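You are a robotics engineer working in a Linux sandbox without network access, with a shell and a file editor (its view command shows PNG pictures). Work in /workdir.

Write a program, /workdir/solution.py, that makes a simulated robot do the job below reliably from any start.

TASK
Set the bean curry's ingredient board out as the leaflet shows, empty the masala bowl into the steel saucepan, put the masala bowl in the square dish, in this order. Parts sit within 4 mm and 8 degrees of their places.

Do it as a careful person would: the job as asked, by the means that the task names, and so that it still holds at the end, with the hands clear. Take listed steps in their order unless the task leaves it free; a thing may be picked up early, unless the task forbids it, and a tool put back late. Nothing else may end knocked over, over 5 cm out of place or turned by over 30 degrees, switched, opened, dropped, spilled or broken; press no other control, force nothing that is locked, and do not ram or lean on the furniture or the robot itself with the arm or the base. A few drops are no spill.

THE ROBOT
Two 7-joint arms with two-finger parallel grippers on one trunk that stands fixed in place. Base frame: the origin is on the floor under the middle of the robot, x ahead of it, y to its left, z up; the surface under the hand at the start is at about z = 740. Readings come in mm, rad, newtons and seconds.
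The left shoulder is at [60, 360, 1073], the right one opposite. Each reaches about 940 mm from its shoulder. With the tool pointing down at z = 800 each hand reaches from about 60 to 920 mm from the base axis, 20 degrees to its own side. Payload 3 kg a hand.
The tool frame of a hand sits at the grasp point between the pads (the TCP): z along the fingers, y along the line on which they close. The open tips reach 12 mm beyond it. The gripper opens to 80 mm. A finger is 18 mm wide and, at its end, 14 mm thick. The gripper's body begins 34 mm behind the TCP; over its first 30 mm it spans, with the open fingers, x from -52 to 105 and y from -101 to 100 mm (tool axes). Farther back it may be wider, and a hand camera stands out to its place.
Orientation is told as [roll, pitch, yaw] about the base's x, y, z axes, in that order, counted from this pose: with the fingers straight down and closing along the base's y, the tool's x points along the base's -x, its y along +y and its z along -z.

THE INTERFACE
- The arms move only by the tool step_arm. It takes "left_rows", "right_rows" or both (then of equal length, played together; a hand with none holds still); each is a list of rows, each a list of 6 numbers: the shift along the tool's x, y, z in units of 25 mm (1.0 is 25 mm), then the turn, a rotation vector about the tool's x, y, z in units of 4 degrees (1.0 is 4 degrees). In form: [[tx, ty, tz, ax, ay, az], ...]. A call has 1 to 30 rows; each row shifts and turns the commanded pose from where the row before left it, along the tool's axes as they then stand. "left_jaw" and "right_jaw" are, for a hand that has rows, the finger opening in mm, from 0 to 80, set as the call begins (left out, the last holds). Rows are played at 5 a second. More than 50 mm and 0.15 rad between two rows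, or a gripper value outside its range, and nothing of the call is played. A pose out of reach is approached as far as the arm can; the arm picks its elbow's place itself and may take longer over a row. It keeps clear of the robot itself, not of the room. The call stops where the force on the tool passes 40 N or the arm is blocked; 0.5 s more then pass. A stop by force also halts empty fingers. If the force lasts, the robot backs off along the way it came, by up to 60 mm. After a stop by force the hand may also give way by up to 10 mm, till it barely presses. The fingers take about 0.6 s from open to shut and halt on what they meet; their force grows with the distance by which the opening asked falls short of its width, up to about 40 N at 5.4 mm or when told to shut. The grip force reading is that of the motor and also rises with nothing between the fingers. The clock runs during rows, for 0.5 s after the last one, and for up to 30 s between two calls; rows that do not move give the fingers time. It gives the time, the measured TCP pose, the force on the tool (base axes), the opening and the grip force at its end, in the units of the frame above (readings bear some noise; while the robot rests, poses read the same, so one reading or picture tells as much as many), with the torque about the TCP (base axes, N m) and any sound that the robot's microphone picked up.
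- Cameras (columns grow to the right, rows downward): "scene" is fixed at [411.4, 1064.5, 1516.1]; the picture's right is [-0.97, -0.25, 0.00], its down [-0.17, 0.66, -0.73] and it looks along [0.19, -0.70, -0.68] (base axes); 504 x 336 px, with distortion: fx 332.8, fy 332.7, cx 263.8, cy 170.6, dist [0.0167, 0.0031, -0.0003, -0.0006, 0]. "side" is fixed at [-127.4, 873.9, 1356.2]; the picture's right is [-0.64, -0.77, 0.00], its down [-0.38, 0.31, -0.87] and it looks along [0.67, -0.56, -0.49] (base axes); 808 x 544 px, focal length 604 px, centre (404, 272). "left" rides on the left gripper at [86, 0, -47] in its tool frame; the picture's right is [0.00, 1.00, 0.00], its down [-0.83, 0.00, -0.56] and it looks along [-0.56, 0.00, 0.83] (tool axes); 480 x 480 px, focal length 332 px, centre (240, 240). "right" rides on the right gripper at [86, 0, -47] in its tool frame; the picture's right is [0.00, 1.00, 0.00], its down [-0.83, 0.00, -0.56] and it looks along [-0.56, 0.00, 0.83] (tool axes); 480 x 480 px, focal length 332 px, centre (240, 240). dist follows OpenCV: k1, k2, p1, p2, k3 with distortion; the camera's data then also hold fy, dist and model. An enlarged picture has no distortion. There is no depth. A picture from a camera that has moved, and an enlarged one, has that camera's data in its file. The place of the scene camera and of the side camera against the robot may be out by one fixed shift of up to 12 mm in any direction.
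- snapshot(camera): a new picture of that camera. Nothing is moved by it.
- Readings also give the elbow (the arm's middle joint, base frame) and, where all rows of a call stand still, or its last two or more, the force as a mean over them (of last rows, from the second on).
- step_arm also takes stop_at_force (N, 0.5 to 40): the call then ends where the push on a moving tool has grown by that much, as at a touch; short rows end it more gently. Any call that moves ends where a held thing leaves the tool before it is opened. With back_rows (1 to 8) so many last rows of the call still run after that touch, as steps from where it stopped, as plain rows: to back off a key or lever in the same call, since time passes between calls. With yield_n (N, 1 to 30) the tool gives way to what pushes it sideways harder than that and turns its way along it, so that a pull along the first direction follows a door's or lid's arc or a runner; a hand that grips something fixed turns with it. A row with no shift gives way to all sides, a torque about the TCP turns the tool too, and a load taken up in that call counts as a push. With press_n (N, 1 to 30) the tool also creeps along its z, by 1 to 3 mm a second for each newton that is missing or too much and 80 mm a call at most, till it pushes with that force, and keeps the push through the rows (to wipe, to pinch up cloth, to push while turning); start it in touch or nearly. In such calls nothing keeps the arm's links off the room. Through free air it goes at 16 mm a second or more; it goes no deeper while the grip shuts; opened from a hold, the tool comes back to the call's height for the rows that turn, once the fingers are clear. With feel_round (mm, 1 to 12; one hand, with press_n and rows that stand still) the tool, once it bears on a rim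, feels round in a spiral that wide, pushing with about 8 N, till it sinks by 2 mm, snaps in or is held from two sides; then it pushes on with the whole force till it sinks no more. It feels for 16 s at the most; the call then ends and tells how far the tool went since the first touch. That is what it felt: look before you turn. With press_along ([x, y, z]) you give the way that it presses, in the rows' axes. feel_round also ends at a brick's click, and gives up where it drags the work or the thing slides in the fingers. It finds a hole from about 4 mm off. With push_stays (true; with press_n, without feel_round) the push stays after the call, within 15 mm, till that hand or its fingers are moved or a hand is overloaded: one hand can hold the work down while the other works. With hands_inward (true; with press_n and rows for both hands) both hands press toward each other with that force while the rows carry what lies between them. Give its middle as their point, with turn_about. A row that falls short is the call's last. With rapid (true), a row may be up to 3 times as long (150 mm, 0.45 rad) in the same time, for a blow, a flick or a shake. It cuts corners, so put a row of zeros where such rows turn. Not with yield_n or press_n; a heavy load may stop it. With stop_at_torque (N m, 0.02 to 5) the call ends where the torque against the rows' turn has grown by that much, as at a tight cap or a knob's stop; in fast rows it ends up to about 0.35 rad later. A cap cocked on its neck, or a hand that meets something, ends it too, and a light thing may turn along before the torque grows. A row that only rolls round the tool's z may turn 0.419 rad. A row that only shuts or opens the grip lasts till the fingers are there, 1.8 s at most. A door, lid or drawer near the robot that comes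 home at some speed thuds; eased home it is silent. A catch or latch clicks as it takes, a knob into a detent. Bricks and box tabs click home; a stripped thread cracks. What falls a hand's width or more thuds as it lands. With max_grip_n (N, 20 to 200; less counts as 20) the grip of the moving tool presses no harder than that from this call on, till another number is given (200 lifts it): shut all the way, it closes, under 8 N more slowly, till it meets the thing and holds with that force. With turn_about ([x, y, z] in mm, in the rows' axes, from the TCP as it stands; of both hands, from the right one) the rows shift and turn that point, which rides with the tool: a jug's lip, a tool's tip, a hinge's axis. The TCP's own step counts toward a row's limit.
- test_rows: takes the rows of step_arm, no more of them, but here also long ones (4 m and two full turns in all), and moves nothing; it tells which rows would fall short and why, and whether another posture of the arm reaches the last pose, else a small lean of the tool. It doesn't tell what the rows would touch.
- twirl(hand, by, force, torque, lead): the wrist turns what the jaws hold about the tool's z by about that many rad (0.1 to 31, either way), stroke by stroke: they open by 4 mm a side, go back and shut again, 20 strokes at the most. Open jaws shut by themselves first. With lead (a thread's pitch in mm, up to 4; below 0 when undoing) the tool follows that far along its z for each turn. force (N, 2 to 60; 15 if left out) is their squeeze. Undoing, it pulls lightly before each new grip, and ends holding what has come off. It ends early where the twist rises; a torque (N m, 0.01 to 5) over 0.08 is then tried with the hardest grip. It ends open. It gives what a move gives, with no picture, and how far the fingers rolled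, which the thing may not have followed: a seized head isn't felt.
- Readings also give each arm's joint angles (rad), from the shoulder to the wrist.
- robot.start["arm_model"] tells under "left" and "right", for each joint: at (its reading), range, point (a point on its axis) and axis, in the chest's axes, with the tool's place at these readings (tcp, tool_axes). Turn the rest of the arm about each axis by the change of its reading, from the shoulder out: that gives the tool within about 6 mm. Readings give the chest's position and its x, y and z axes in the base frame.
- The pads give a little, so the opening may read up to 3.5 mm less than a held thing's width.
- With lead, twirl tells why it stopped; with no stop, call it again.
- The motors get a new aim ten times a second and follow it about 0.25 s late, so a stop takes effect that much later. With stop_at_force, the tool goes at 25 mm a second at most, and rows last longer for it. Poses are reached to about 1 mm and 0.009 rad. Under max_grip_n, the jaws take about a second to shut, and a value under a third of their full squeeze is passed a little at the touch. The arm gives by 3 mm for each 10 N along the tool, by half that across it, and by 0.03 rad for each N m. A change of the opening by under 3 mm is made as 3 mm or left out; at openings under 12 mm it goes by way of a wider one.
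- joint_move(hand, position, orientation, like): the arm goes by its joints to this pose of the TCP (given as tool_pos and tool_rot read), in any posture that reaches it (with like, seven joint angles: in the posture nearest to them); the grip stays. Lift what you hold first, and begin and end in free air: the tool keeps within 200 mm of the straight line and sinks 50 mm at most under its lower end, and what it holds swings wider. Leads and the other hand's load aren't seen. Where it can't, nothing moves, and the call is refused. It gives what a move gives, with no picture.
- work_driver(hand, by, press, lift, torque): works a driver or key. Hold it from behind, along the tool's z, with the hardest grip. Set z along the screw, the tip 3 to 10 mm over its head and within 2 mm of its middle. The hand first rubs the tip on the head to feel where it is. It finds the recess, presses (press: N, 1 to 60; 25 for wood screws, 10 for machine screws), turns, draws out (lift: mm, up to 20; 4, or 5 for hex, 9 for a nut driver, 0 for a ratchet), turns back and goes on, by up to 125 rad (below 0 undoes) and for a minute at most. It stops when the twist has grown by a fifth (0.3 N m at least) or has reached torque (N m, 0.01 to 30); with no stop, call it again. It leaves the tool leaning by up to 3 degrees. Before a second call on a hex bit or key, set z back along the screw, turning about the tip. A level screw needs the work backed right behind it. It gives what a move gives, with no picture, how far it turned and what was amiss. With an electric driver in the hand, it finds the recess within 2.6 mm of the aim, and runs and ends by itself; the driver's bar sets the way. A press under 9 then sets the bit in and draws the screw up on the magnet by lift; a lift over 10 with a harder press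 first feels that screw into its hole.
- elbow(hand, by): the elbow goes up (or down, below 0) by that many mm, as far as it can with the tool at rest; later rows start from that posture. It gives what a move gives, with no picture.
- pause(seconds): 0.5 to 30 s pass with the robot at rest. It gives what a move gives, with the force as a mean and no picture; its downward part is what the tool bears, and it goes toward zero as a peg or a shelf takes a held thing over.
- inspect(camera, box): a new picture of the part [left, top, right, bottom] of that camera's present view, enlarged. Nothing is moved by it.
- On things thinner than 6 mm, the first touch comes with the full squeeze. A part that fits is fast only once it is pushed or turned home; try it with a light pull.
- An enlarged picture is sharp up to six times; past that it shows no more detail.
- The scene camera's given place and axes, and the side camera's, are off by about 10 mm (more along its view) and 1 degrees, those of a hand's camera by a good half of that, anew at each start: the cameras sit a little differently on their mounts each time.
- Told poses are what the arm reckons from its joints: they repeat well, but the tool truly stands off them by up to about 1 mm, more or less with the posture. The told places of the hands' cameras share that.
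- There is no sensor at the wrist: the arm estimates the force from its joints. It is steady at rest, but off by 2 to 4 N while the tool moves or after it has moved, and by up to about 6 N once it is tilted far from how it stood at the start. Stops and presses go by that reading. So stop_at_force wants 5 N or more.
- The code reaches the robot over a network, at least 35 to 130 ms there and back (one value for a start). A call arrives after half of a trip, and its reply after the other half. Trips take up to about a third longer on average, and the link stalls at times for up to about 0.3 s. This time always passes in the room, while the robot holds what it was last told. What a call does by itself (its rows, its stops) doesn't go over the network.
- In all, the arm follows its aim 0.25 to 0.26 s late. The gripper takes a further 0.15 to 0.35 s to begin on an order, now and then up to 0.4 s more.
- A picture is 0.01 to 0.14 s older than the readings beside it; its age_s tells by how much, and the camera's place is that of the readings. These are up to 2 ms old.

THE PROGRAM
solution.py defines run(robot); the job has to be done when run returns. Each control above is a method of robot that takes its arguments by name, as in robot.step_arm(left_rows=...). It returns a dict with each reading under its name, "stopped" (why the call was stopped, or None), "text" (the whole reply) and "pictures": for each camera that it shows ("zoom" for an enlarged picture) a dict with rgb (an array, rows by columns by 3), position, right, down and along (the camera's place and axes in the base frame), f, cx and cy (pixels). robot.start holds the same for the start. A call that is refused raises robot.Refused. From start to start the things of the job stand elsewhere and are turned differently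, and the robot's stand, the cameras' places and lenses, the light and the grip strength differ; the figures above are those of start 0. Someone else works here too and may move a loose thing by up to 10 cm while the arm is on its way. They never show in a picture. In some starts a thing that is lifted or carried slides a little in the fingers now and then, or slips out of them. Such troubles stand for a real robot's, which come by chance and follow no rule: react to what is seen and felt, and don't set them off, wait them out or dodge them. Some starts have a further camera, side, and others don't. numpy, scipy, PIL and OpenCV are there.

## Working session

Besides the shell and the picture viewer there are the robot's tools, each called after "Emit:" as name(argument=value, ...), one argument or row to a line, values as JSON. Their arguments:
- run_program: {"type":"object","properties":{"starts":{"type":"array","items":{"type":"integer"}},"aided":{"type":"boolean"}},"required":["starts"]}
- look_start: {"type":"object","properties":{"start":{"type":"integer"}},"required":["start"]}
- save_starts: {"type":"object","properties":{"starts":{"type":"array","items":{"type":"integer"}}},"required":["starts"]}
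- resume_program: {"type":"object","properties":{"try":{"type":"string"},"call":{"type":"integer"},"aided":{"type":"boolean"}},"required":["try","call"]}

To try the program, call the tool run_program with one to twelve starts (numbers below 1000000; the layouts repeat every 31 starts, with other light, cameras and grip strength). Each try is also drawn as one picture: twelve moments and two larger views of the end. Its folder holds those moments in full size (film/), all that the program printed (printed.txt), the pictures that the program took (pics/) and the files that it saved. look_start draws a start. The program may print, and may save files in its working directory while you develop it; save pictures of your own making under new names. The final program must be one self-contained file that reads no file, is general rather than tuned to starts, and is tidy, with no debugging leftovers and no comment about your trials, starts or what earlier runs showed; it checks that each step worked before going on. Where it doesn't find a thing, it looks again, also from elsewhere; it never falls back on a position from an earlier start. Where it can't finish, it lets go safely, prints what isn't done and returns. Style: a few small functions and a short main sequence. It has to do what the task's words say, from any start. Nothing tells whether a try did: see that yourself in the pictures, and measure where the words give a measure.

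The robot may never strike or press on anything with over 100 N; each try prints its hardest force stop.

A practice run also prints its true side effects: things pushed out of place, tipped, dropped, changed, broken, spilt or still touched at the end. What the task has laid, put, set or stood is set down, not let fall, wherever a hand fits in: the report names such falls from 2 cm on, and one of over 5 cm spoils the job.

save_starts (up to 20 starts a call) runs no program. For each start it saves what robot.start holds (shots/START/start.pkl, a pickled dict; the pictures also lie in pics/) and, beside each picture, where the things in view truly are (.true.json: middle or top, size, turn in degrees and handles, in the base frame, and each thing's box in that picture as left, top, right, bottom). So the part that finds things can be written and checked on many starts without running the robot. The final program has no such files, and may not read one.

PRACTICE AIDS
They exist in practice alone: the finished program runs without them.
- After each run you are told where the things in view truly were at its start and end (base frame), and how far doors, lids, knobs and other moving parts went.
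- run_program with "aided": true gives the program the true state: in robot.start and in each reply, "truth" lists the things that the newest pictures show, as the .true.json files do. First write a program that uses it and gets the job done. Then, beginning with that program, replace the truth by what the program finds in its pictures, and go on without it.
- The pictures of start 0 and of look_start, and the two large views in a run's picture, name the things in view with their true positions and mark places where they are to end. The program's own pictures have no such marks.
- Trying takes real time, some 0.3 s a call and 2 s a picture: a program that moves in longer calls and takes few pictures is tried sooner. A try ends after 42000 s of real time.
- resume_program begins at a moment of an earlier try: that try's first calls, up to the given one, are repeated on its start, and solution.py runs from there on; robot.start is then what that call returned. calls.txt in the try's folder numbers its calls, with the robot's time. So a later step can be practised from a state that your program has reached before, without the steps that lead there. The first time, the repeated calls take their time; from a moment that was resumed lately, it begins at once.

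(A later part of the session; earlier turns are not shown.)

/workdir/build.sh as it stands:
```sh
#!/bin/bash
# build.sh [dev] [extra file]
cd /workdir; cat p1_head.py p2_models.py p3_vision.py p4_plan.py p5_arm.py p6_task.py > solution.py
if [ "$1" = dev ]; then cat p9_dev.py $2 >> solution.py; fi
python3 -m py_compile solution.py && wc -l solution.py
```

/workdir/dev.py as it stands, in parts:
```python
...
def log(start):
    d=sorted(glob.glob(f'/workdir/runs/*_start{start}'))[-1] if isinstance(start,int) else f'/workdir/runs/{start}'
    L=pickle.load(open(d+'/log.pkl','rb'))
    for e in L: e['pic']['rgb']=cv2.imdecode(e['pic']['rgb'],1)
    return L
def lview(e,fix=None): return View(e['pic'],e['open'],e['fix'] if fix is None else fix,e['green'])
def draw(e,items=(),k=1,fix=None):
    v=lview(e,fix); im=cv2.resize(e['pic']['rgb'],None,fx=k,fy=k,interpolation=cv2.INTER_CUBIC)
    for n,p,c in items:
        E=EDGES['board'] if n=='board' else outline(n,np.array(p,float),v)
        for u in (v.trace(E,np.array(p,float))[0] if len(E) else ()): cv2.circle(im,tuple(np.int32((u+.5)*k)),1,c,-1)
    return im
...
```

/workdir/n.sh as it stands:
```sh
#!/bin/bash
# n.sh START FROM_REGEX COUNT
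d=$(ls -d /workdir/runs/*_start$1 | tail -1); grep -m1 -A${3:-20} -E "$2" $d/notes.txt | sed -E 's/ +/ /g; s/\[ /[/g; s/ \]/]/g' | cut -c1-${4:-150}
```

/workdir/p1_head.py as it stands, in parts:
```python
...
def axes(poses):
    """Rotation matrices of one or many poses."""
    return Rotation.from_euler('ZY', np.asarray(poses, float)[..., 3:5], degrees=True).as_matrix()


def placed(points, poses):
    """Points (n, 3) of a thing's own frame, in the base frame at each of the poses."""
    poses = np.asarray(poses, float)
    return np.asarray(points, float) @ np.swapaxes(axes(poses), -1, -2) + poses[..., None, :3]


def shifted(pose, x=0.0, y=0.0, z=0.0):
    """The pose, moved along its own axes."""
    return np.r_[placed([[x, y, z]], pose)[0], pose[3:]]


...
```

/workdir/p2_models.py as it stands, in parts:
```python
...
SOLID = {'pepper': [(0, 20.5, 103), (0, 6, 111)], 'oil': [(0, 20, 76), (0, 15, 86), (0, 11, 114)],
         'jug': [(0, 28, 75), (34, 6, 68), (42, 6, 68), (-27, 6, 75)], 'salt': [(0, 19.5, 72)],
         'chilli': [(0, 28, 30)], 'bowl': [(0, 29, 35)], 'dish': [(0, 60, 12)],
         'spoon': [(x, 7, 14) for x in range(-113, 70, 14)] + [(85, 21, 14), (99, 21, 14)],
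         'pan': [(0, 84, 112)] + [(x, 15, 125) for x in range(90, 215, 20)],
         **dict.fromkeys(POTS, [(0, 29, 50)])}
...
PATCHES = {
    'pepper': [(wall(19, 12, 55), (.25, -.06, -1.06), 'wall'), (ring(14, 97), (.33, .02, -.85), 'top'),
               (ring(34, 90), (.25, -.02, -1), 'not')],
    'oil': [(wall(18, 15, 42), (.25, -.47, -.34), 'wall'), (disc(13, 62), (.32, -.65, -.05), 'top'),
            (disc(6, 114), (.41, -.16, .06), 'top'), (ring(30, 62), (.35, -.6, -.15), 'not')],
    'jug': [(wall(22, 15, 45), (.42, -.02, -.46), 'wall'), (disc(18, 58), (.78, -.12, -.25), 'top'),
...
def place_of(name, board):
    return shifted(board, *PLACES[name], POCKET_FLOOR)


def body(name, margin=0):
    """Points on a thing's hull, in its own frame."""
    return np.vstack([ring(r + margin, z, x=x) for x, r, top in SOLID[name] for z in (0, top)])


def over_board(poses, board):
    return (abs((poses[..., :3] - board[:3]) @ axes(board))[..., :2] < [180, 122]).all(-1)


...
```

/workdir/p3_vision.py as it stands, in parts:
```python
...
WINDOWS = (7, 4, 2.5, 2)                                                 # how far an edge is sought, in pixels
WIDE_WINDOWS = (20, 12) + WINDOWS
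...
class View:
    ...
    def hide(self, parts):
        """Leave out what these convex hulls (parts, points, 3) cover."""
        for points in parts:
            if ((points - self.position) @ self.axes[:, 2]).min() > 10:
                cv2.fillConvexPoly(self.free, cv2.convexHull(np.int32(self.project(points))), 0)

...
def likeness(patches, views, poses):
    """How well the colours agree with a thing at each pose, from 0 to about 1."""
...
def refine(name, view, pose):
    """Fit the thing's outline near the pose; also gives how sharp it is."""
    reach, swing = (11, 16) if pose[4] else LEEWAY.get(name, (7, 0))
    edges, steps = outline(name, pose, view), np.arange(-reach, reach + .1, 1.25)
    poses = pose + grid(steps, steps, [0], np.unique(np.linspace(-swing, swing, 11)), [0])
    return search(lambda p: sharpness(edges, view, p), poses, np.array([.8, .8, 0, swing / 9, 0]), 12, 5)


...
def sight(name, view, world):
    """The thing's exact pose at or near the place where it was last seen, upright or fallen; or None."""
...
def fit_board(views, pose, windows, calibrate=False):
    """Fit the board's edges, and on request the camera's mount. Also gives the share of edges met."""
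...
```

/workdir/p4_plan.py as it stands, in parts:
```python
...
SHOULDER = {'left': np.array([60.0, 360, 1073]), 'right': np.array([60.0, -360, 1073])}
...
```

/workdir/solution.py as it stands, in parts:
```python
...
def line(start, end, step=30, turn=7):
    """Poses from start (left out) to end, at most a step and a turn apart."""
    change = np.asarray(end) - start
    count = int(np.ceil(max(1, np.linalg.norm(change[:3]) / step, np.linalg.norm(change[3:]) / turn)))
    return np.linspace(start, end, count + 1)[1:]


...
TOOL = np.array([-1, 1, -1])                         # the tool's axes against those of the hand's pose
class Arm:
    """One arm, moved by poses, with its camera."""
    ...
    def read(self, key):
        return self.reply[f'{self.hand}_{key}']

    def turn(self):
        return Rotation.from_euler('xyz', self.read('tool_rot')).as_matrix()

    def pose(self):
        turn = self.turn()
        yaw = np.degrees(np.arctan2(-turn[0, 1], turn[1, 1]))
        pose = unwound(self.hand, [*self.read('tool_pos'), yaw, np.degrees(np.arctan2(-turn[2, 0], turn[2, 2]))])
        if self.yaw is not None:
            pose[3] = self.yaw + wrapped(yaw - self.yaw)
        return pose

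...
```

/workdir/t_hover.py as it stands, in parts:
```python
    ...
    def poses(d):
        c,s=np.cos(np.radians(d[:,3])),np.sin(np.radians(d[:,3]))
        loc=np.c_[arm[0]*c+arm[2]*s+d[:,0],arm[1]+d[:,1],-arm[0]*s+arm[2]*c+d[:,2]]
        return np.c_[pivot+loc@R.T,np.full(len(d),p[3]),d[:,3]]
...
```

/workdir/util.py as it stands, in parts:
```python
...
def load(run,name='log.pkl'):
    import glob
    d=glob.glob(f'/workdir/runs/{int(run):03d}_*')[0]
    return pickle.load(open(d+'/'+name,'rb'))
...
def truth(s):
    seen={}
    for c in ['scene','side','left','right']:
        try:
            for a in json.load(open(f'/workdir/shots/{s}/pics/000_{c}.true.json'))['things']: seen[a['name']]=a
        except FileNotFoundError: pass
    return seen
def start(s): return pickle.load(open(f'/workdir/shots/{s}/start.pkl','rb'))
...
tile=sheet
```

```bash
cd /workdir && python3 -c "
from dev import *
m=start(0)['arm_model']['right']
for j in m['joints'] if 'joints' in m else m: print(j)
print({k:v for k,v in m.items() if k!='joints'})
"; sed -n '/^48[0-9]/,/^56/p' runs/015_start96/notes.txt | sed -E 's/ +/ /g' | cut -c1-170 | head -20; grep -n "" runs/015_start96/calls.txt | sed -n '265,275p' | cut -c1-200
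```

```text
at
range
point
axis
slides
tcp
tool_axes
{'at': [0.56863, -0.08884, 0.08325, 1.8778, 0.00768, 1.35246, 0.64926], 'range': [[-2.86234, 2.86234], [-1.72788, 1.72788], [-2.86234, 2.86234], [0.10472, 3.03687], [-2.86234, 2.86234], [-0.57596, 3.12414], [-3.64774, 2.07694]], 'point': [[60.0, -360.0, 0.0], [60.0, -360.0, 0.0], [36.4, -375.1, 314.8], [101.7, -325.2, 322.0], [414.0, -87.0, 319.3], [414.0, -87.0, 319.3], [484.0, -33.8, 212.3]], 'axis': [[0.0, 0.0, 1.0], [-0.5385, 0.8426, 0.0], [-0.0747, -0.0477, 0.9961], [-0.6065, 0.7951, -0.0074], [0.7772, 0.5908, -0.2168], [-0.6051, 0.7961, 0.0001], [-0.0003, -0.0001, -1.0]], 'slides': [False, False, False, False, False, False, False], 'tcp': [484.0, -33.8, 112.3], 'tool_axes': [[-1.0, -0.0006, 0.0003], [-0.0006, 1.0, -0.0001], [-0.0003, -0.0001, -1.0]]}
486.3 sight 66 bowl [354.1 -85.6 740. 0. 0. ] d [ 0.7 -1.2] ERR [2.1 0.4 0. ]
493.3 pick bowl right [ 0. 0. 27. 330. -35.] [ 0.5 -0.1 27.8 -29.7 -34.7] 56.7 44.7
493.3 plan_pour [ 809.7 -219.3 915. 126.6 10. ]
497.8 follow [ 775.5 -225.8 915. 126.6 -35. ] [ 578.3 -161.4 915.4 53.8 -35. ] out of reach ['right hand out of reach, approached as far as the arm can: row 19 (row 19: j
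506.4 lower 0.6
525.8 sight 67 pan [ 802.6 -207.1 740. 263.4 0. ] d [1.8 0.2] ERR [-0.6 1.7 0. ]
532.4 sight 68 dish [ 428.3 -311.9 740. 12.5 0. ] d [-0.2 0.1] ERR [0.3 2.1 0. ]
537.4 sight 69 bowl [354.5 -84.7 740. 0. 0. ] d [0.4 0.9] ERR [1.5 1.3 0. ]
544.8 sight 70 bowl [354.7 -85.7 740. 0. 0. ] d [ 0.2 -1. ] ERR [1.7 0.3 0. ]
552.0 pick bowl right [ 0. 0. 27. 330. -35.] [ -0.3 0.2 27. -30.4 -34.9] 56.5 45.0
552.0 plan_pour [ 811.5 -219.1 915. 126.6 10. ]
556.5 follow [ 775.5 -225.8 915. 126.6 -35. ] [ 580. -159.3 914.5 53.9 -34.8] out of reach ['right hand out of reach, approached as far as the arm can: row 19 (row 19: jo
557.5 follow [ 580. -159.3 934.5 53.9 -34.8] [ 577.2 -158.8 923.7 53.3 -34.6] out of reach ['right hand out of reach, approached as far as the arm can: row 2 (row 2: join
565.0 lower 0.4
265:265 450.0 s snapshot
266:266 457.0 s step_arm
267:267 458.8 s step_arm
268:268 465.5 s step_arm
269:269 466.4 s step_arm
270:270 467.5 s pause
271:271 467.6 s snapshot
272:272 472.7 s step_arm
273:273 473.8 s pause
274:274 473.8 s snapshot
275:275 477.8 s step_arm
```

```bash
cd /workdir
cat > t1.py <<'E'
from dev import *
def q6est(hand,poses):
    x, y, z = np.moveaxis(axes(poses), -1, 0)
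    arm = poses[:, :3] + 207 * z - SHOULDER[hand]
    out = arm - z * (arm * z).sum(1, keepdims=True); out /= np.linalg.norm(out, axis=1, keepdims=True)
    w=arm-88*out; c=np.linalg.norm(w,axis=1)
    pitch=np.degrees(np.arccos(np.clip((392.8**2+c*c-326.6**2)/(2*392.8*c),-1,1))-np.arcsin(w[:,2]/c))+12.1
    h=w[:,:2]/np.linalg.norm(w[:,:2],axis=1,keepdims=True)
    o=np.degrees(np.arctan2(-(z[:,:2]*h).sum(1),z[:,2])); lat=np.degrees(np.arcsin(z[:,0]*h[:,1]-z[:,1]*h[:,0]))
    return 90-pitch-o,o,lat,c
R=[]
for d in sorted(glob.glob('runs/01[45]_*')):
    for i,e in enumerate(pickle.load(open(d+'/log.pkl','rb'))):
        q=np.degrees(e['q']); a=[v[0] for v in q6est(e['hand'],e['pose'][None])]
        R.append((d[-3:],i,e['hand'][0],e['pose'][4],*a,q))
print(len(R)); Q=np.array([r[-1] for r in R]); print(Q.min(0),Q.max(0)); E=np.array([r[4] for r in R]); print(np.percentile(E,[0,1,5,25,50]), np.percentile(abs(E-Q[:,5]),[50,90,99]))
for r in sorted(R,key=lambda r:r[4])[:26]: print(r[:3],np.round(r[3:8]),np.round(r[8]))
E
python3 t1.py | sed -E 's/ +/ /g'
```

```text
1099
[-150.69 -84.91 -69.9 53.29 -139.17 -24.29 -175.73] [ 83.02 86.17 157.91 165.18 146.68 114.71 118.89]
[-109.64 -29.43 5.65 27.65 47.2 ] [ 3.04 20.36 60.66]
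('t99', 68, 'r') [ 105. -110. 127. -65. 482.] [-88. -85. 106. 119. -57. 36. -30.]
('t62', 68, 'r') [ 105. -108. 127. -64. 489.] [-87. -83. 107. 117. -60. 38. -28.]
('t95', 73, 'r') [ 105. -104. 125. -64. 508.] [ 53. 42. -20. 111. -105. 85. -24.]
('t97', 68, 'r') [ 105. -104. 126. -64. 513.] [ -13. 50. 42. 114. -139. 115. -40.]
('t90', 68, 'r') [105. -96. 124. -63. 558.] [ 61. 66. -56. 99. -79. 56. -28.]
('t67', 73, 'r') [105. -96. 124. -62. 565.] [ 59. 63. -51. 98. -83. 61. -28.]
('t94', 81, 'r') [105. -96. 124. -62. 565.] [ 64. 80. -69. 99. -63. 44. -33.]
('t79', 70, 'r') [105. -95. 124. -62. 572.] [ 55. 65. -53. 96. -81. 58. -29.]
('103', 72, 'r') [105. -93. 124. -62. 582.] [ 7. 53. 27. 96. -133. 102. -41.]
('100', 68, 'r') [105. -92. 124. -63. 587.] [ 62. 83. -70. 94. -59. 43. -37.]
('102', 68, 'r') [105. -88. 124. -62. 617.] [ 16. 54. 4. 85. -119. 89. -39.]
('t95', 71, 'r') [-35. -28. 35. 6. 348.] [ 37. 21. -2. 129. 147. 5. -150.]
('t99', 66, 'r') [-35. -28. 35. -0. 357.] [-73. -51. 114. 136. 125. 32. -85.]
('103', 70, 'r') [-35. -24. 35. -5. 382.] [ 41. 27. -12. 143. 5. -24. 8.]
('103', 66, 'r') [-35. -22. 33. -11. 384.] [-123. -29. 158. 142. 18. -21. 12.]
('t90', 66, 'r') [-35. -10. 24. 26. 381.] [ -5. 21. 23. 134. 86. 16. -128.]
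('t97', 38, 'l') [ 34. -9. 31. 14. 349.] [ -8. 8. -23. 139. -84. 6. -82.]
('t96', 16, 'l') [ 34. -8. 32. 12. 374.] [-45. 12. 29. 135. -87. 12. -85.]
('t96', 43, 'l') [ 34. -7. 29. 17. 332.] [-12. 4. 5. 143. -84. 13. -77.]
('t63', 61, 'l') [ 34. -5. 30. 17. 380.] [ 62. 17. -56. 138. -56. 1. -98.]
('t79', 58, 'l') [ 34. -5. 29. 19. 344.] [ 5. 5. 6. 142. -81. 15. -78.]
('103', 33, 'l') [ 34. -5. 28. 20. 333.] [-42. 3. 11. 144. -81. 17. -75.]
('t63', 81, 'l') [ 34. -4. 30. 17. 379.] [ -2. 10. 9. 135. -79. 14. -83.]
('t97', 66, 'r') [-35. -4. 25. -26. 440.] [ 8. 37. 49. 123. -98. 45. 119.]
('t63', 86, 'l') [ 34. -4. 30. 17. 381.] [ -9. 11. 17. 135. -80. 15. -83.]
('102', 58, 'l') [ 34. -4. 27. 21. 333.] [-26. 3. 27. 144. -81. 18. -74.]
```

```bash
cd /workdir && ./n.sh 94 "^33[0-9].* sight" 9; echo; grep -B3 -A5 -E "fit_board.* 0\.[0-5][0-9]? ERR" runs/015_start94/notes.txt | sed -E 's/ +/ /g' | cut -c1-130 | head -14; echo; grep " pan " runs/015_start94/notes.txt | sed -E 's/ +/ /g'| cut -c1-130; echo;  grep -B2 -A2 "TROUBLE the baked" runs/015_start95/notes.txt | sed -E 's/ +/ /g'| cut -c1-130; grep -h "sight .* pan " runs/015*/notes.txt | sed -E 's/.*ERR//' | tr '\n' ' '; grep -h "sight .* spoon " runs/015*/notes.txt | sed -E 's/ +/ /g; s/.*spoon//; s/ d .*ERR//' 
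```

```text
337.1 sight 43 chickpeas [457.3 533. 740. 0. 0.] d [-2.2 -1.6] ERR [-0.7 2. 0.]
344.8 sight 44 chickpeas [446.8 601.9 740. 0. 0.] d [-10.5 68.9] ERR [-0.2 -0.1 0.]
344.8 pick TROUBLE the chickpeas is no longer where it was
349.5 sight 45 chickpeas [446.8 601.6 740. 0. 0.] d [-10.5 68.6] ERR [-0.2 -0.4 0.]
352.9 sight 46 chickpeas [447.1 601.6 740. 0. 0.] d [0.3 -0.] ERR [0.1 -0.4 0.]
364.1 sight 47 chickpeas [446.5 603.6 740. 0. 0.] d [-0.6 2.] ERR [-0.5 1.6 0.]
370.7 pick chickpeas left [0. 0. 37. 250. 0.] [0. -0.6 36.7 -110. 0.1] 56.6 30.5
381.1 fit_board 48 [569.5 -5.3 92.1] 0.97 ERR [-0.5 0.7 0.1]
383.7 fit_board 49 [569.6 -5.4 92.1] 0.86 ERR [-0.4 0.6 0.1]
386.6 lower 0.0

70.1 fit_board 11 [578.8 -6.6 -87.9] 0.33 ERR [ 8.8 -0.6 -179.9]
70.1 fit_board 11 [570.8 -6.8 92.2] 0.99 ERR [ 0.8 -0.8 0.2]
104.7 fit_board 15 [569. -4.9 92.1] 0.98 ERR [-1. 1.1 0.1]
104.7 fit_board 15 [576.9 -4.6 272.2] 0.35 ERR [ 6.9 1.4 -179.8]
115.3 sight 16 pepper [812.3 246. 740. 0. 0. ] d [2.1 0.9] ERR [0.3 1. 0. ]
123.0 sight 17 pepper [810.4 244.8 740. 0. 0. ] d [-1.9 -1.2] ERR [-1.6 -0.2 0. ]
130.1 pick pepper left [ 0. 0. 86. 350. -10.] [ -0.7 0.1 85.1 -10.2 -9.7] 38.4 35.4
136.7 fit_board 18 [569.2 -4.8 92. ] 0.99 ERR [-0.8 1.2 0. ]
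139.2 fit_board 19 [569.2 -4.7 92. ] 0.92 ERR [-0.8 1.3 0. ]
--
474.7 sight 61 spoon [647.5 261.9 740. 20.9 0. ] d [-4.5 -0.1] ERR [-0.5 -0.1 -0.1]
493.4 sight 62 spoon [647.7 260.1 740. 20.9 0. ] d [ 0.1 -1.7] ERR [-0.3 -1.9 -0.1]
500.1 pick spoon right [-50. 0. 16.9 0. -20. ] [-49.5 -0.3 16.8 0. -19.8] 12.6 26.5
505.5 fit_board 63 [568.5 -5.5 92. ] 0.0 ERR [-1.5 0.5 -0. ]

579.8 sight 71 pan [ 771.9 -376.9 740. 165.1 0. ] d [-3.8 13.8] ERR [ 0.4 -1.9 0. ]
610.5 sight 75 pan None d None
631.2 sight 76 pan [ 770.9 -376.3 740. 165.1 0. ] d [-0.9 0.6] ERR [-0.6 -1.4 0. ]
661.4 sight 80 pan [ 777.9 -376.3 740. 165.1 0. ] d [7. 0.] ERR [ 6.4 -1.3 0. ]

391.5 sight 53 baked beans [795.5 452.3 740. 0. 0. ] d [0.7 0.9] ERR [ 0.5 0.3 -0. ]
397.6 sight 54 baked beans None d None
397.6 pick TROUBLE the baked beans is no longer where it was
405.9 sight 55 baked beans [740.2 429.5 740. 0. 0. ] d [-55.2 -22.7] ERR [ 0.2 0.5 -0. ]
411.2 sight 56 baked beans [740.3 429. 740. 0. 0. ] d [ 0.1 -0.6] ERR [ 0.3 -0. -0. ]
 [ 0.1  0.4 -0. ]  [ 3.7 -2.3 -0. ]  [-0.9 -1.1  0. ]  [-5.8 -0.7  0. ]  [-0.8 -2.1  0. ]  [-0.2 -1.4 -0. ]  [ 3.8 -2.7 -0. ]  [ 0.4 -1.9  0. ] 610.5 sight 75 pan None d None  [-0.6 -1.4  0. ]  [ 6.4 -1.3  0. ]  [ 0.5 -0.7  0. ]  [ 3.4 -2.3  0. ]  [-2.4  1.5  0. ]  [-0.6  1.7  0. ]  [-0.8  1.7  0. ]  [-1.   1.5  0. ]  [-1.2  1.8  0. ]  [-0.7  1.7  0. ]  [-0.1 -1.   0. ]  [ 3.7 -2.7  0. ]  [-0.9 -1.7 -0. ]  [ 5.  -3.7 -0. ]  [418.7 349.6 740. 108.3 0. ] [-1.3 -0.4 0.3]
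 [419.2 349.8 740. 108.4 0. ] [-0.8 -0.2 0.4]
 [455. -7.8 751. -92.1 0. ] [-2. 0.2 -0.1]
 [593. 353. 740. 361.9 0. ] [ 2. 0. -0.1]
 [592.5 353. 740. 361.9 0. ] [ 1.5 0. -0.1]
 [540.1 116.6 751. -88.1 0. ] [0.1 0.6 0.9]
 [632.1 382.2 740. 356.9 0. ] [ 0.1 -0.8 -0.1]
 [631.9 382.7 740. 356.6 0. ] [-0.1 -0.3 -0.4]
 [563.8 148.3 751. -88.2 0. ] [-1.2 0.3 0.8]
 [647.5 261.9 740. 20.9 0. ] [-0.5 -0.1 -0.1]
 [647.7 260.1 740. 20.9 0. ] [-0.3 -1.9 -0.1]
 [649.9 258.7 740. 20.9 0. ] [ 0.9 -2.3 -0.1]
 [648.8 258.4 740. 20.9 0. ] [-0.2 -2.6 -0.1]
 [658.4 -4.7 751. 92. 0. ] [ 1.4 -0.7 -0. ]
 [537. 398. 740. 354.8 0. ] [ 1. 1. -0.2]
 [536.7 397.5 740. 354.9 0. ] [ 0.7 0.5 -0.1]
 [525.3 400.9 740. 354.6 0. ] [ 1.3 0.9 -0.4]
 [525.3 400.5 740. 354.7 0. ] [ 1.3 0.5 -0.3]
 [508.2 167.2 751. -90.7 0. ] [0.2 0.2 0.3]
 [519.1 228.2 740. -0.1 0. ] [ 0.1 -0.8 -0.1]
 [517.9 228.4 740. -0.2 0. ] [-1.1 -0.6 -0.2]
 [448. 7.7 751. -90.4 0. ] [-1. -1.3 -0.4]
 [552.4 357.7 740. 355.1 0. ] [-0.6 0.7 -0.9]
 [552.3 358.3 740. 354.9 0. ] [-0.7 1.3 -1.1]
 [499.4 110.1 751. -90.4 0. ] [-0.6 1.1 -0.4]
 [533.8 404.6 740. 357.2 0. ] [-0.2 -0.4 0.2]
 [532.8 403.7 740. 357.3 0. ] [-1.2 -1.3 0.3]
 [506.3 149.6 751. -89.1 0. ] [-1.7 0.6 0.9]
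```

```bash
cd /workdir && cat > t1.py <<'E'
from dev import *
L=log(94); ims=[]
for i in (63,68,69):
    e=L[i]; v=lview(e)
    if e['load']: v.hide(placed((body(e['load'])-e['hold'][:3])@axes(np.r_[0,0,0,e['hold'][3:]]),e['pose']).reshape(-1,16,3))
    for n in e['world'].keys()&SOLID.keys()-{e['load']}: v.hide(placed(body(n,3),e['world'][n]).reshape(-1,16,3))
    im=draw(e,[('board',e['world']['board'],(255,0,0))]); im=(im*(.6+.4*v.free)).astype(np.uint8); ims.append(im); print(i,e['load'],e['pose'],e['hold'])
for i in (75,80):
    e=L[i]; ims.append(draw(e,[('pan',e['world']['pan'],(255,0,0))])); v=lview(e); p,sh=refine('pan',v,e['world']['pan']); print(p,sh,likeness([q for q in PATCHES['pan'] if q[2]!='not'],[v],p[None]))
tile(ims,3,'a')
E
python3 t1.py; ./n.sh 94 "^505.5" 16
```

```text
63 spoon [695.6  -50.5  847.4   91.64 -19.82] [-49.55  -0.35  16.8    0.04 -19.77]
68 spoon [698.4  -51.6  849.2   91.62 -19.71] [-50.56   0.27  15.9   -0.36 -19.88]
69 spoon [699.2  -56.7  788.3   92.17 -19.71] [-50.56   0.27  15.9   -0.36 -19.88]
[ 777.97 -376.75  740.    165.11    0.  ] 1.0121530257319262 [0.17]
[ 778.76 -376.71  740.    165.11    0.  ] 1.0429810536051765 [0.19]
505.5 fit_board 63 [568.5 -5.5 92.] 0.0 ERR [-1.5 0.5 -0.]
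513.6 lower 0.4
526.2 fit_board 65 [570.4 -6.5 92.2] 0.97 ERR [0.4 -0.5 0.2]
536.6 sight 66 spoon [649.9 258.7 740. 20.9 0.] d [2.2 -1.4] ERR [0.9 -2.3 -0.1]
546.9 sight 67 spoon [648.8 258.4 740. 20.9 0.] d [-1.1 -0.3] ERR [-0.2 -2.6 -0.1]
553.8 pick spoon right [-50. 0. 16.9 0. -20.] [-50.6 0.3 15.9 -0.4 -19.9] 12.7 27.5
559.2 fit_board 68 [571.5 -10.2 92.] 0.98 ERR [1.5 -4.2 0.]
562.0 fit_board 69 [571.6 -10.3 92.1] 0.91 ERR [1.6 -4.3 0.1]
565.2 lower -0.3
573.0 sight 70 spoon [658.4 -4.7 751. 92. 0.] d [0.9 2.5] ERR [1.4 -0.7 -0.]
573.0 fit_board 70 [570.9 -6.6 92.1] 0.99 ERR [0.9 -0.6 0.1]
573.0 is_set spoon [1.6 -1.2 0. -0.1]
579.8 sight 71 pan [771.9 -376.9 740. 165.1 0.] d [-3.8 13.8] ERR [0.4 -1.9 0.]
585.4 sight 72 dish [472.4 -375.8 740. -6.4 0.] d [6.2 1.6] ERR [1.4 0.2 0.]
589.4 sight 73 bowl [473. -249.2 740. 0. 0.] d [-0. 2.2] ERR [1. -0.2 0.]
595.3 sight 74 bowl [474.3 -250.2 740. 0. 0.] d [1.4 -1.] ERR [2.3 -1.2 0.]
601.9 pick bowl right [0. 0. 27. 160. -35.] [0.2 -0.5 27.2 159.9 -34.9] 57.2 28.9
```

View /workdir/v/a.png

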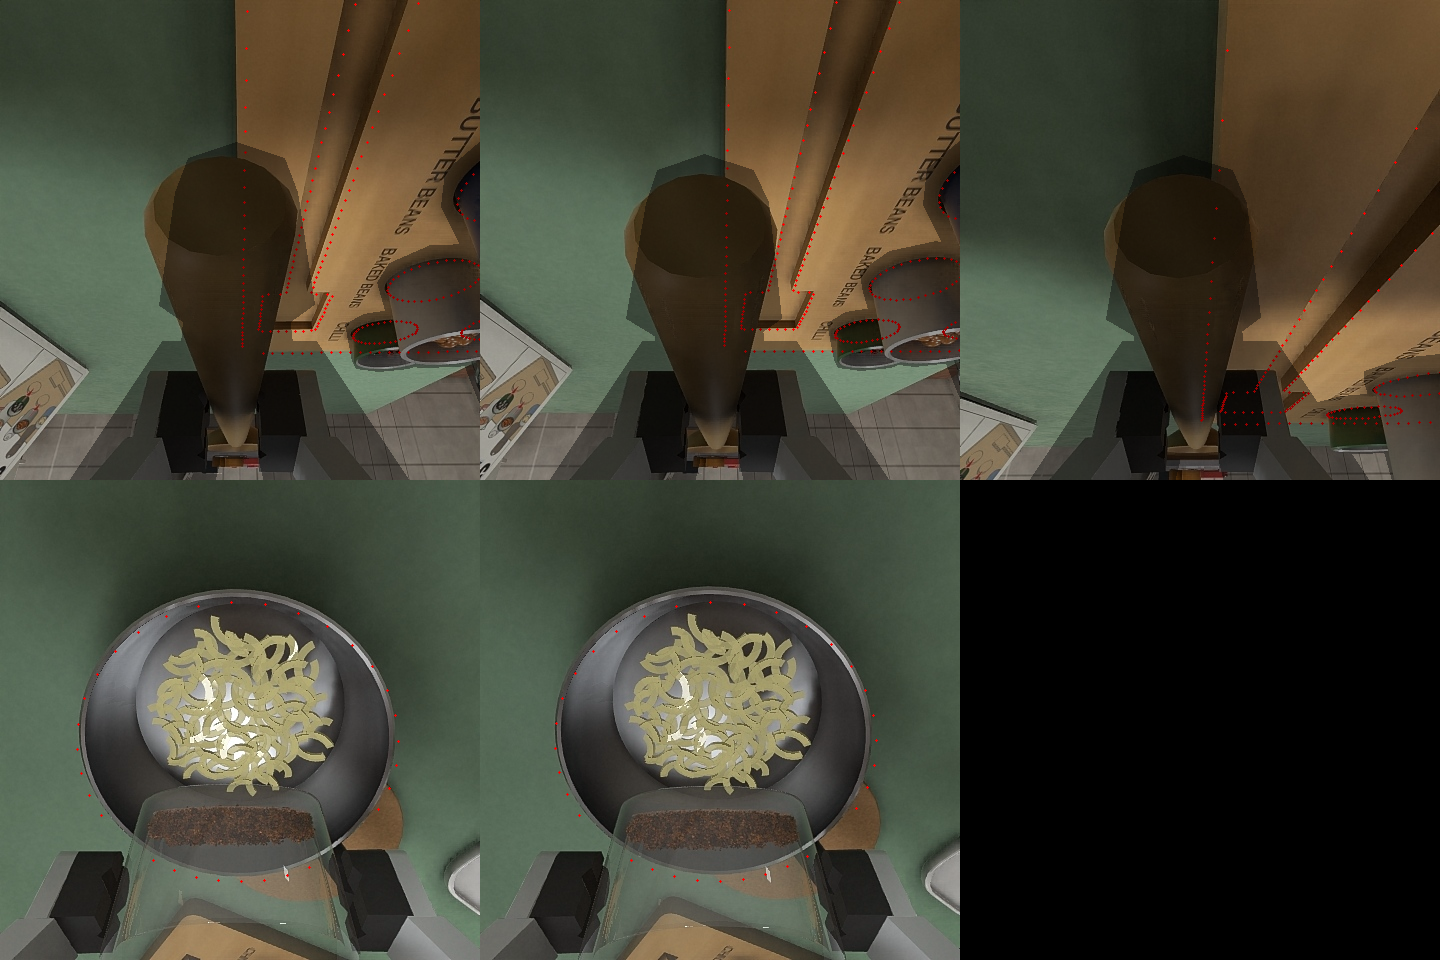

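```bash
cd /workdir && cat > t1.py <<'E'
from dev import *
for d in sorted(glob.glob('runs/01[45]_*')):
    L=log(d[5:]); idx=[i for i,e in enumerate(L) if e['load']=='spoon' and over_board(shifted(e['pose'],0,40),e['world']['board'])][-2:]
    if len(idx)<2 or idx[1]!=idx[0]+1: continue
    s=int(d.split('start')[1]); T=truth(s%31); tb=np.r_[T['ingredient board']['centre'][:2],740,T['ingredient board']['yaw'],0]
    e=L[idx[0]]; out=[]
    def lw(p,t): return ((p-t)[:3]@axes(t))[:2].round(1)
    V=[]
    for i in idx:
        e=L[i]; v=lview(e); v.hide(placed((body(e['load'])-e['hold'][:3])@axes(np.r_[0,0,0,e['hold'][3:]]),e['pose']).reshape(-1,16,3))
        for n in e['world'].keys()&SOLID.keys()-{e['load']}: v.hide(placed(body(n,3),e['world'][n]).reshape(-1,16,3))
        V.append(v)
    b0=L[idx[0]]['world']['board']; b1,_,s1=fit_board(V[:1],b0,WIDE_WINDOWS[1:]); b2,_,s2=fit_board(V,b1,WINDOWS)
    c=L[idx[0]-1]; ts=np.r_[c['truth']['spoon'][:2],740,c['truth']['spoon'][3],0] if 'truth' in c else np.r_[T['curry spoon']['centre'][:2],740,T['curry spoon']['yaw'],0]
    look=c['world']['spoon']; conf=sight('spoon',lview(c),c['world'])
    a=L[idx[1]+1]; sp=sight('spoon',lview(a),a['world']); v=lview(a)
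    for n in a['world'].keys()&SOLID.keys(): v.hide(placed(body(n,3),a['world'][n]).reshape(-1,16,3))
    b3=fit_board([v],b2,WINDOWS)[0]
    print(s,e['hand'][0],e['hold'][[0,4]].round(),'board prev',lw(b0,tb)[0],'h80',lw(b1,tb)[0],round(s1,2),'both',lw(b2,tb)[0],'| look',lw(look,ts)[0],'conf',lw(conf,ts)[0],'| measured end',lw(sp,place_of('spoon',b3)))
E
python3 t1.py
```

```text
62 l [20. -0.] board prev 0.6 h80 2.6 0.97 both 2.6 | look 0.3 conf -1.1 | measured end [ 2.5 -0.8]
67 l [20. -0.] board prev -0.3 h80 -0.2 0.97 both -0.8 | look 0.6 conf 0.6 | measured end [-1.6  0. ]
79 l [19. -0.] board prev -1.3 h80 -1.6 1.0 both -1.7 | look -40.6 conf -40.7 | measured end [-0.7 -1.1]
90 l [-90.  -0.] board prev -1.3 h80 -1.2 0.98 both -1.1 | look -0.6 conf -1.3 | measured end [ 1.1 -0.2]
100 l [40. -0.] board prev 0.6 h80 0.6 1.0 both 0.7 | look 0.1 conf -0.1 | measured end [-0.2 -1.4]
102 l [-41.   0.] board prev 0.7 h80 0.1 0.95 both -0.2 | look 2.0 conf 1.5 | measured end [-2.  -0.2]
103 l [-51.   0.] board prev -0.1 h80 -0.4 1.0 both -0.4 | look 0.1 conf -0.1 | measured end [-1.  -0.5]
94 r [-51. -20.] board prev -0.5 h80 -4.1 0.98 both -4.4 | look 0.0 conf -1.1 | measured end [-1.2 -1.6]
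95 l [ 9. -0.] board prev -0.8 h80 -0.8 0.98 both -0.8 | look 1.2 conf 1.3 | measured end [-1.4 -0.3]
96 l [-50.   0.] board prev 1.4 h80 1.5 0.97 both 1.3 | look 0.1 conf -1.1 | measured end [ 1.  -1.4]
97 l [-20.  -0.] board prev -0.6 h80 6.3 0.87 both 6.4 | look -0.6 conf -0.8 | measured end [ 0.6 -0.8]
99 l [-0.  0.] board prev 0.7 h80 0.6 0.98 both 0.5 | look -0.1 conf -1.2 | measured end [ 1.  -0.5]
```

```bash
cd /workdir && grep -n "" runs/015_start96/calls.txt | sed -n '286,304p' | cut -d: -f2 | tr '\n' ';'; cat > x_test.py <<'E'
def run(robot):
    import time
    arm = Arm(robot, 'right'); p = arm.pose(); print(p)
    for goal in ([775.5, -225.8, 915, 126.6, -35], [400, -100, 915, -30, -35]):
        poses = line(p, np.array(goal), 30, 7)[:30]
        places = np.vstack([arm.read('tool_pos'), poses[:, :3]])
        turns = np.concatenate([arm.turn()[None], axes(poses)]) * TOOL
        rows = np.c_[np.einsum('nij,ni->nj', turns[:-1], np.diff(places, axis=0)) / 25,
                     Rotation.from_matrix(np.swapaxes(turns[:-1], 1, 2) @ turns[1:]).as_rotvec(degrees=True) / 4]
        t = time.time(); r = robot.test_rows(right_rows=rows.tolist()); print(time.time() - t, {k: v for k, v in r.items() if k != 'pictures'})
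E
./build.sh; cat x_test.py >> solution.py
```

```text
286 498.8 s step_arm;287 503.7 s step_arm;288 504.5 s step_arm;289 506.4 s step_arm;290 508.2 s step_arm;291 509.6 s step_arm;292 516.2 s step_arm;293 517.2 s step_arm;294 523.8 s step_arm;295 524.7 s step_arm;296 525.8 s pause;297 525.9 s snapshot;298 531.3 s step_arm;299 532.4 s pause;300 532.4 s snapshot;301 536.3 s step_arm;302 537.4 s pause;303 537.5 s snapshot;304 543.7 s step_arm;1167 solution.py
```

Emit:
resume_program(
  try="015_start96",
  call=284,
  aided=true,
)

```text
start 96: the program ran to its end; ended at 493 s after 2 calls; force stops 0; side effects: cb spice is still touched; picture: runs/016_start96/film.png
truly, at the start (base frame, mm): ingredient board middle [536.0, 10.0, 749.0], turned -90.0 degrees; curry spoon middle [519.0, 229.0, 747.0], turned 0.0 degrees; oil cruet middle [718.0, 131.0, 797.0], turned 172.0 degrees; pepper grinder middle [643.0, 486.0, 795.0], turned 51.0 degrees; salt cellar middle [706.0, 252.0, 776.0], turned 48.0 degrees; tomato jug middle [743.0, -43.0, 778.0], turned -97.0 degrees; chickpea pot middle [607.0, 408.0, 765.0], turned 170.0 degrees; butter bean pot middle [402.0, 350.0, 765.0], turned -113.0 degrees; baked bean pot middle [585.0, 320.0, 765.0], turned 82.0 degrees; chilli dish middle [421.0, 494.0, 755.0], turned -68.0 degrees; masala bowl middle [352.0, -86.0, 757.0], turned 0.0 degrees; steel saucepan middle [793.0, -273.0, 787.0], turned -99.0 degrees; saucer top [428.0, -314.0, 744.0], turned -167.0 degrees
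truly, at the end (base frame, mm): ingredient board middle [536.0, 10.0, 749.0], turned -90.0 degrees; curry spoon middle [449.0, 9.0, 758.0], turned -90.0 degrees; oil cruet middle [621.0, 139.0, 808.0], turned -49.0 degrees; pepper grinder middle [620.0, 57.0, 806.0], turned 11.0 degrees; salt cellar middle [620.0, -21.0, 787.0], turned 58.0 degrees; tomato jug middle [621.0, -120.0, 789.0], turned -91.0 degrees; chickpea pot middle [532.0, 139.0, 776.0], turned -141.0 degrees; butter bean pot middle [532.0, 52.0, 776.0], turned 117.0 degrees; baked bean pot middle [532.0, -34.0, 776.0], turned 62.0 degrees; chilli dish middle [532.0, -120.0, 766.0], turned 91.0 degrees; masala bowl middle [352.0, -85.0, 802.0], turned 0.0 degrees; steel saucepan middle [793.0, -273.0, 787.0], turned -99.0 degrees; saucer top [428.0, -314.0, 744.0], turned -167.0 degrees; square dish middle [428.0, -314.0, 746.0], turned -167.0 degrees; cork mat middle [601.0, -295.0, 744.0], turned -90.0 degrees
92.0], 'yaw': -167.0}, {'name': 'square dish', 'centre': [428.0, -314.0, 746.0], 'size': [100.0, 100.0, 12.0], 'yaw': -167.0, 'tilt': 0, 'foot_top_z': [740.0, 752.0]}, {'name': 'cork mat', 'centre': [601.0, -295.0, 744.0], 'size': [160.0, 160.0, 8.0], 'yaw': -90.0, 'tilt': 0, 'foot_top_z': [740.0, 748.0]}]}
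0.2743518352508545 {'stopped': None, 'text': 'every row is in reach', 'every row is in reach': '', 'truth': [{'name': 'ingredient board', 'centre': [536.0, 10.0, 749.0], 'size': [360.0, 244.0, 18.0], 'yaw': -90.0, 'tilt': 0, 'foot_top_z': [740.0, 758.0]}, {'name': 'curry spoon', 'centre': [449.0, 9.0, 758.0], 'size': [240.0, 42.0, 14.0], 'yaw': -90.0, 'tilt': 0, 'foot_top_z': [751.0, 765.0]}, {'name': 'oil cruet', 'centre': [621.0, 139.0, 808.0], 'size': [40.0, 40.0, 114.0], 'yaw': -49.0, 'tilt': 0, 'foot_top_z': [751.0, 865.0]}, {'name': 'pepper grinder', 'centre': [620.0, 57.0, 806.0], 'size': [41.0, 41.0, 111.0], 'yaw': 11.0, 'tilt': 0, 'foot_top_z': [751.0, 862.0]}, {'name': 'salt cellar', 'centre': [620.0, -21.0, 787.0], 'size': [39.0, 39.0, 72.0], 'yaw': 58.0, 'tilt': 0, 'foot_top_z': [751.0, 823.0]}, {'name': 'tomato jug', 'centre': [621.0, -120.0, 789.0], 'size': [78.0, 56.0, 75.0], 'yaw': -91.0, 'tilt': 0, 'foot_top_z': [751.0, 826.0]}, {'name': 'chickpea pot', 'centre': [532.0, 139.0, 776.0], 'size': [58.0, 58.0, 50.0], 'yaw': -141.0, 'tilt': 0, 'foot_top_z': [751.0, 801.0]}, {'name': 'butter bean pot', 'centre': [532.0, 52.0, 776.0], 'size': [58.0, 58.0, 50.0], 'yaw': 117.0, 'tilt': 0, 'foot_top_z': [751.0, 801.0]}, {'name': 'baked bean pot', 'centre': [532.0, -34.0, 776.0], 'size': [58.0, 58.0, 50.0], 'yaw': 62.0, 'tilt': 0, 'foot_top_z': [751.0, 801.0]}, {'name': 'chilli dish', 'centre': [532.0, -120.0, 766.0], 'size': [56.0, 56.0, 30.0], 'yaw': 91.0, 'tilt': 0, 'foot_top_z': [751.0, 781.0]}, {'name': 'masala bowl', 'centre': [352.0, -85.0, 802.0], 'size': [58.0, 57.0, 35.0], 'yaw': 0.0, 'tilt': 0, 'foot_top_z': [784.0, 819.0]}, {'name': 'steel saucepan', 'centre': [793.0, -273.0, 787.0], 'size': [292.0, 162.0, 95.0], 'yaw': -99.0, 'tilt': 0, 'foot_top_z': [740.0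, 835.0]}, {'name': 'saucer', 'top': [428.0, -314.0, 744.0], 'size': [92.0, 92.0], 'yaw': -167.0}, {'name': 'square dish', 'centre': [428.0, -314.0, 746.0], 'size': [100.0, 100.0, 12.0], 'yaw': -167.0, 'tilt': 0, 'foot_top_z': [740.0, 752.0]}, {'name': 'cork mat', 'centre': [601.0, -295.0, 744.0], 'size': [160.0, 160.0, 8.0], 'yaw': -90.0, 'tilt': 0, 'foot_top_z': [740.0, 748.0]}]}
```

```bash
cd /workdir && cut -c1-900 runs/016_start96/printed.txt | sed "s/'truth'.*//"
```

```text
[353.8        -85.5        812.         -29.66252676 -34.72136309]
0.4256401062011719 {'stopped': None, 'text': 'every row is in reach', 'every row is in reach': '', 
0.2743518352508545 {'stopped': None, 'text': 'every row is in reach', 'every row is in reach': '', 
```

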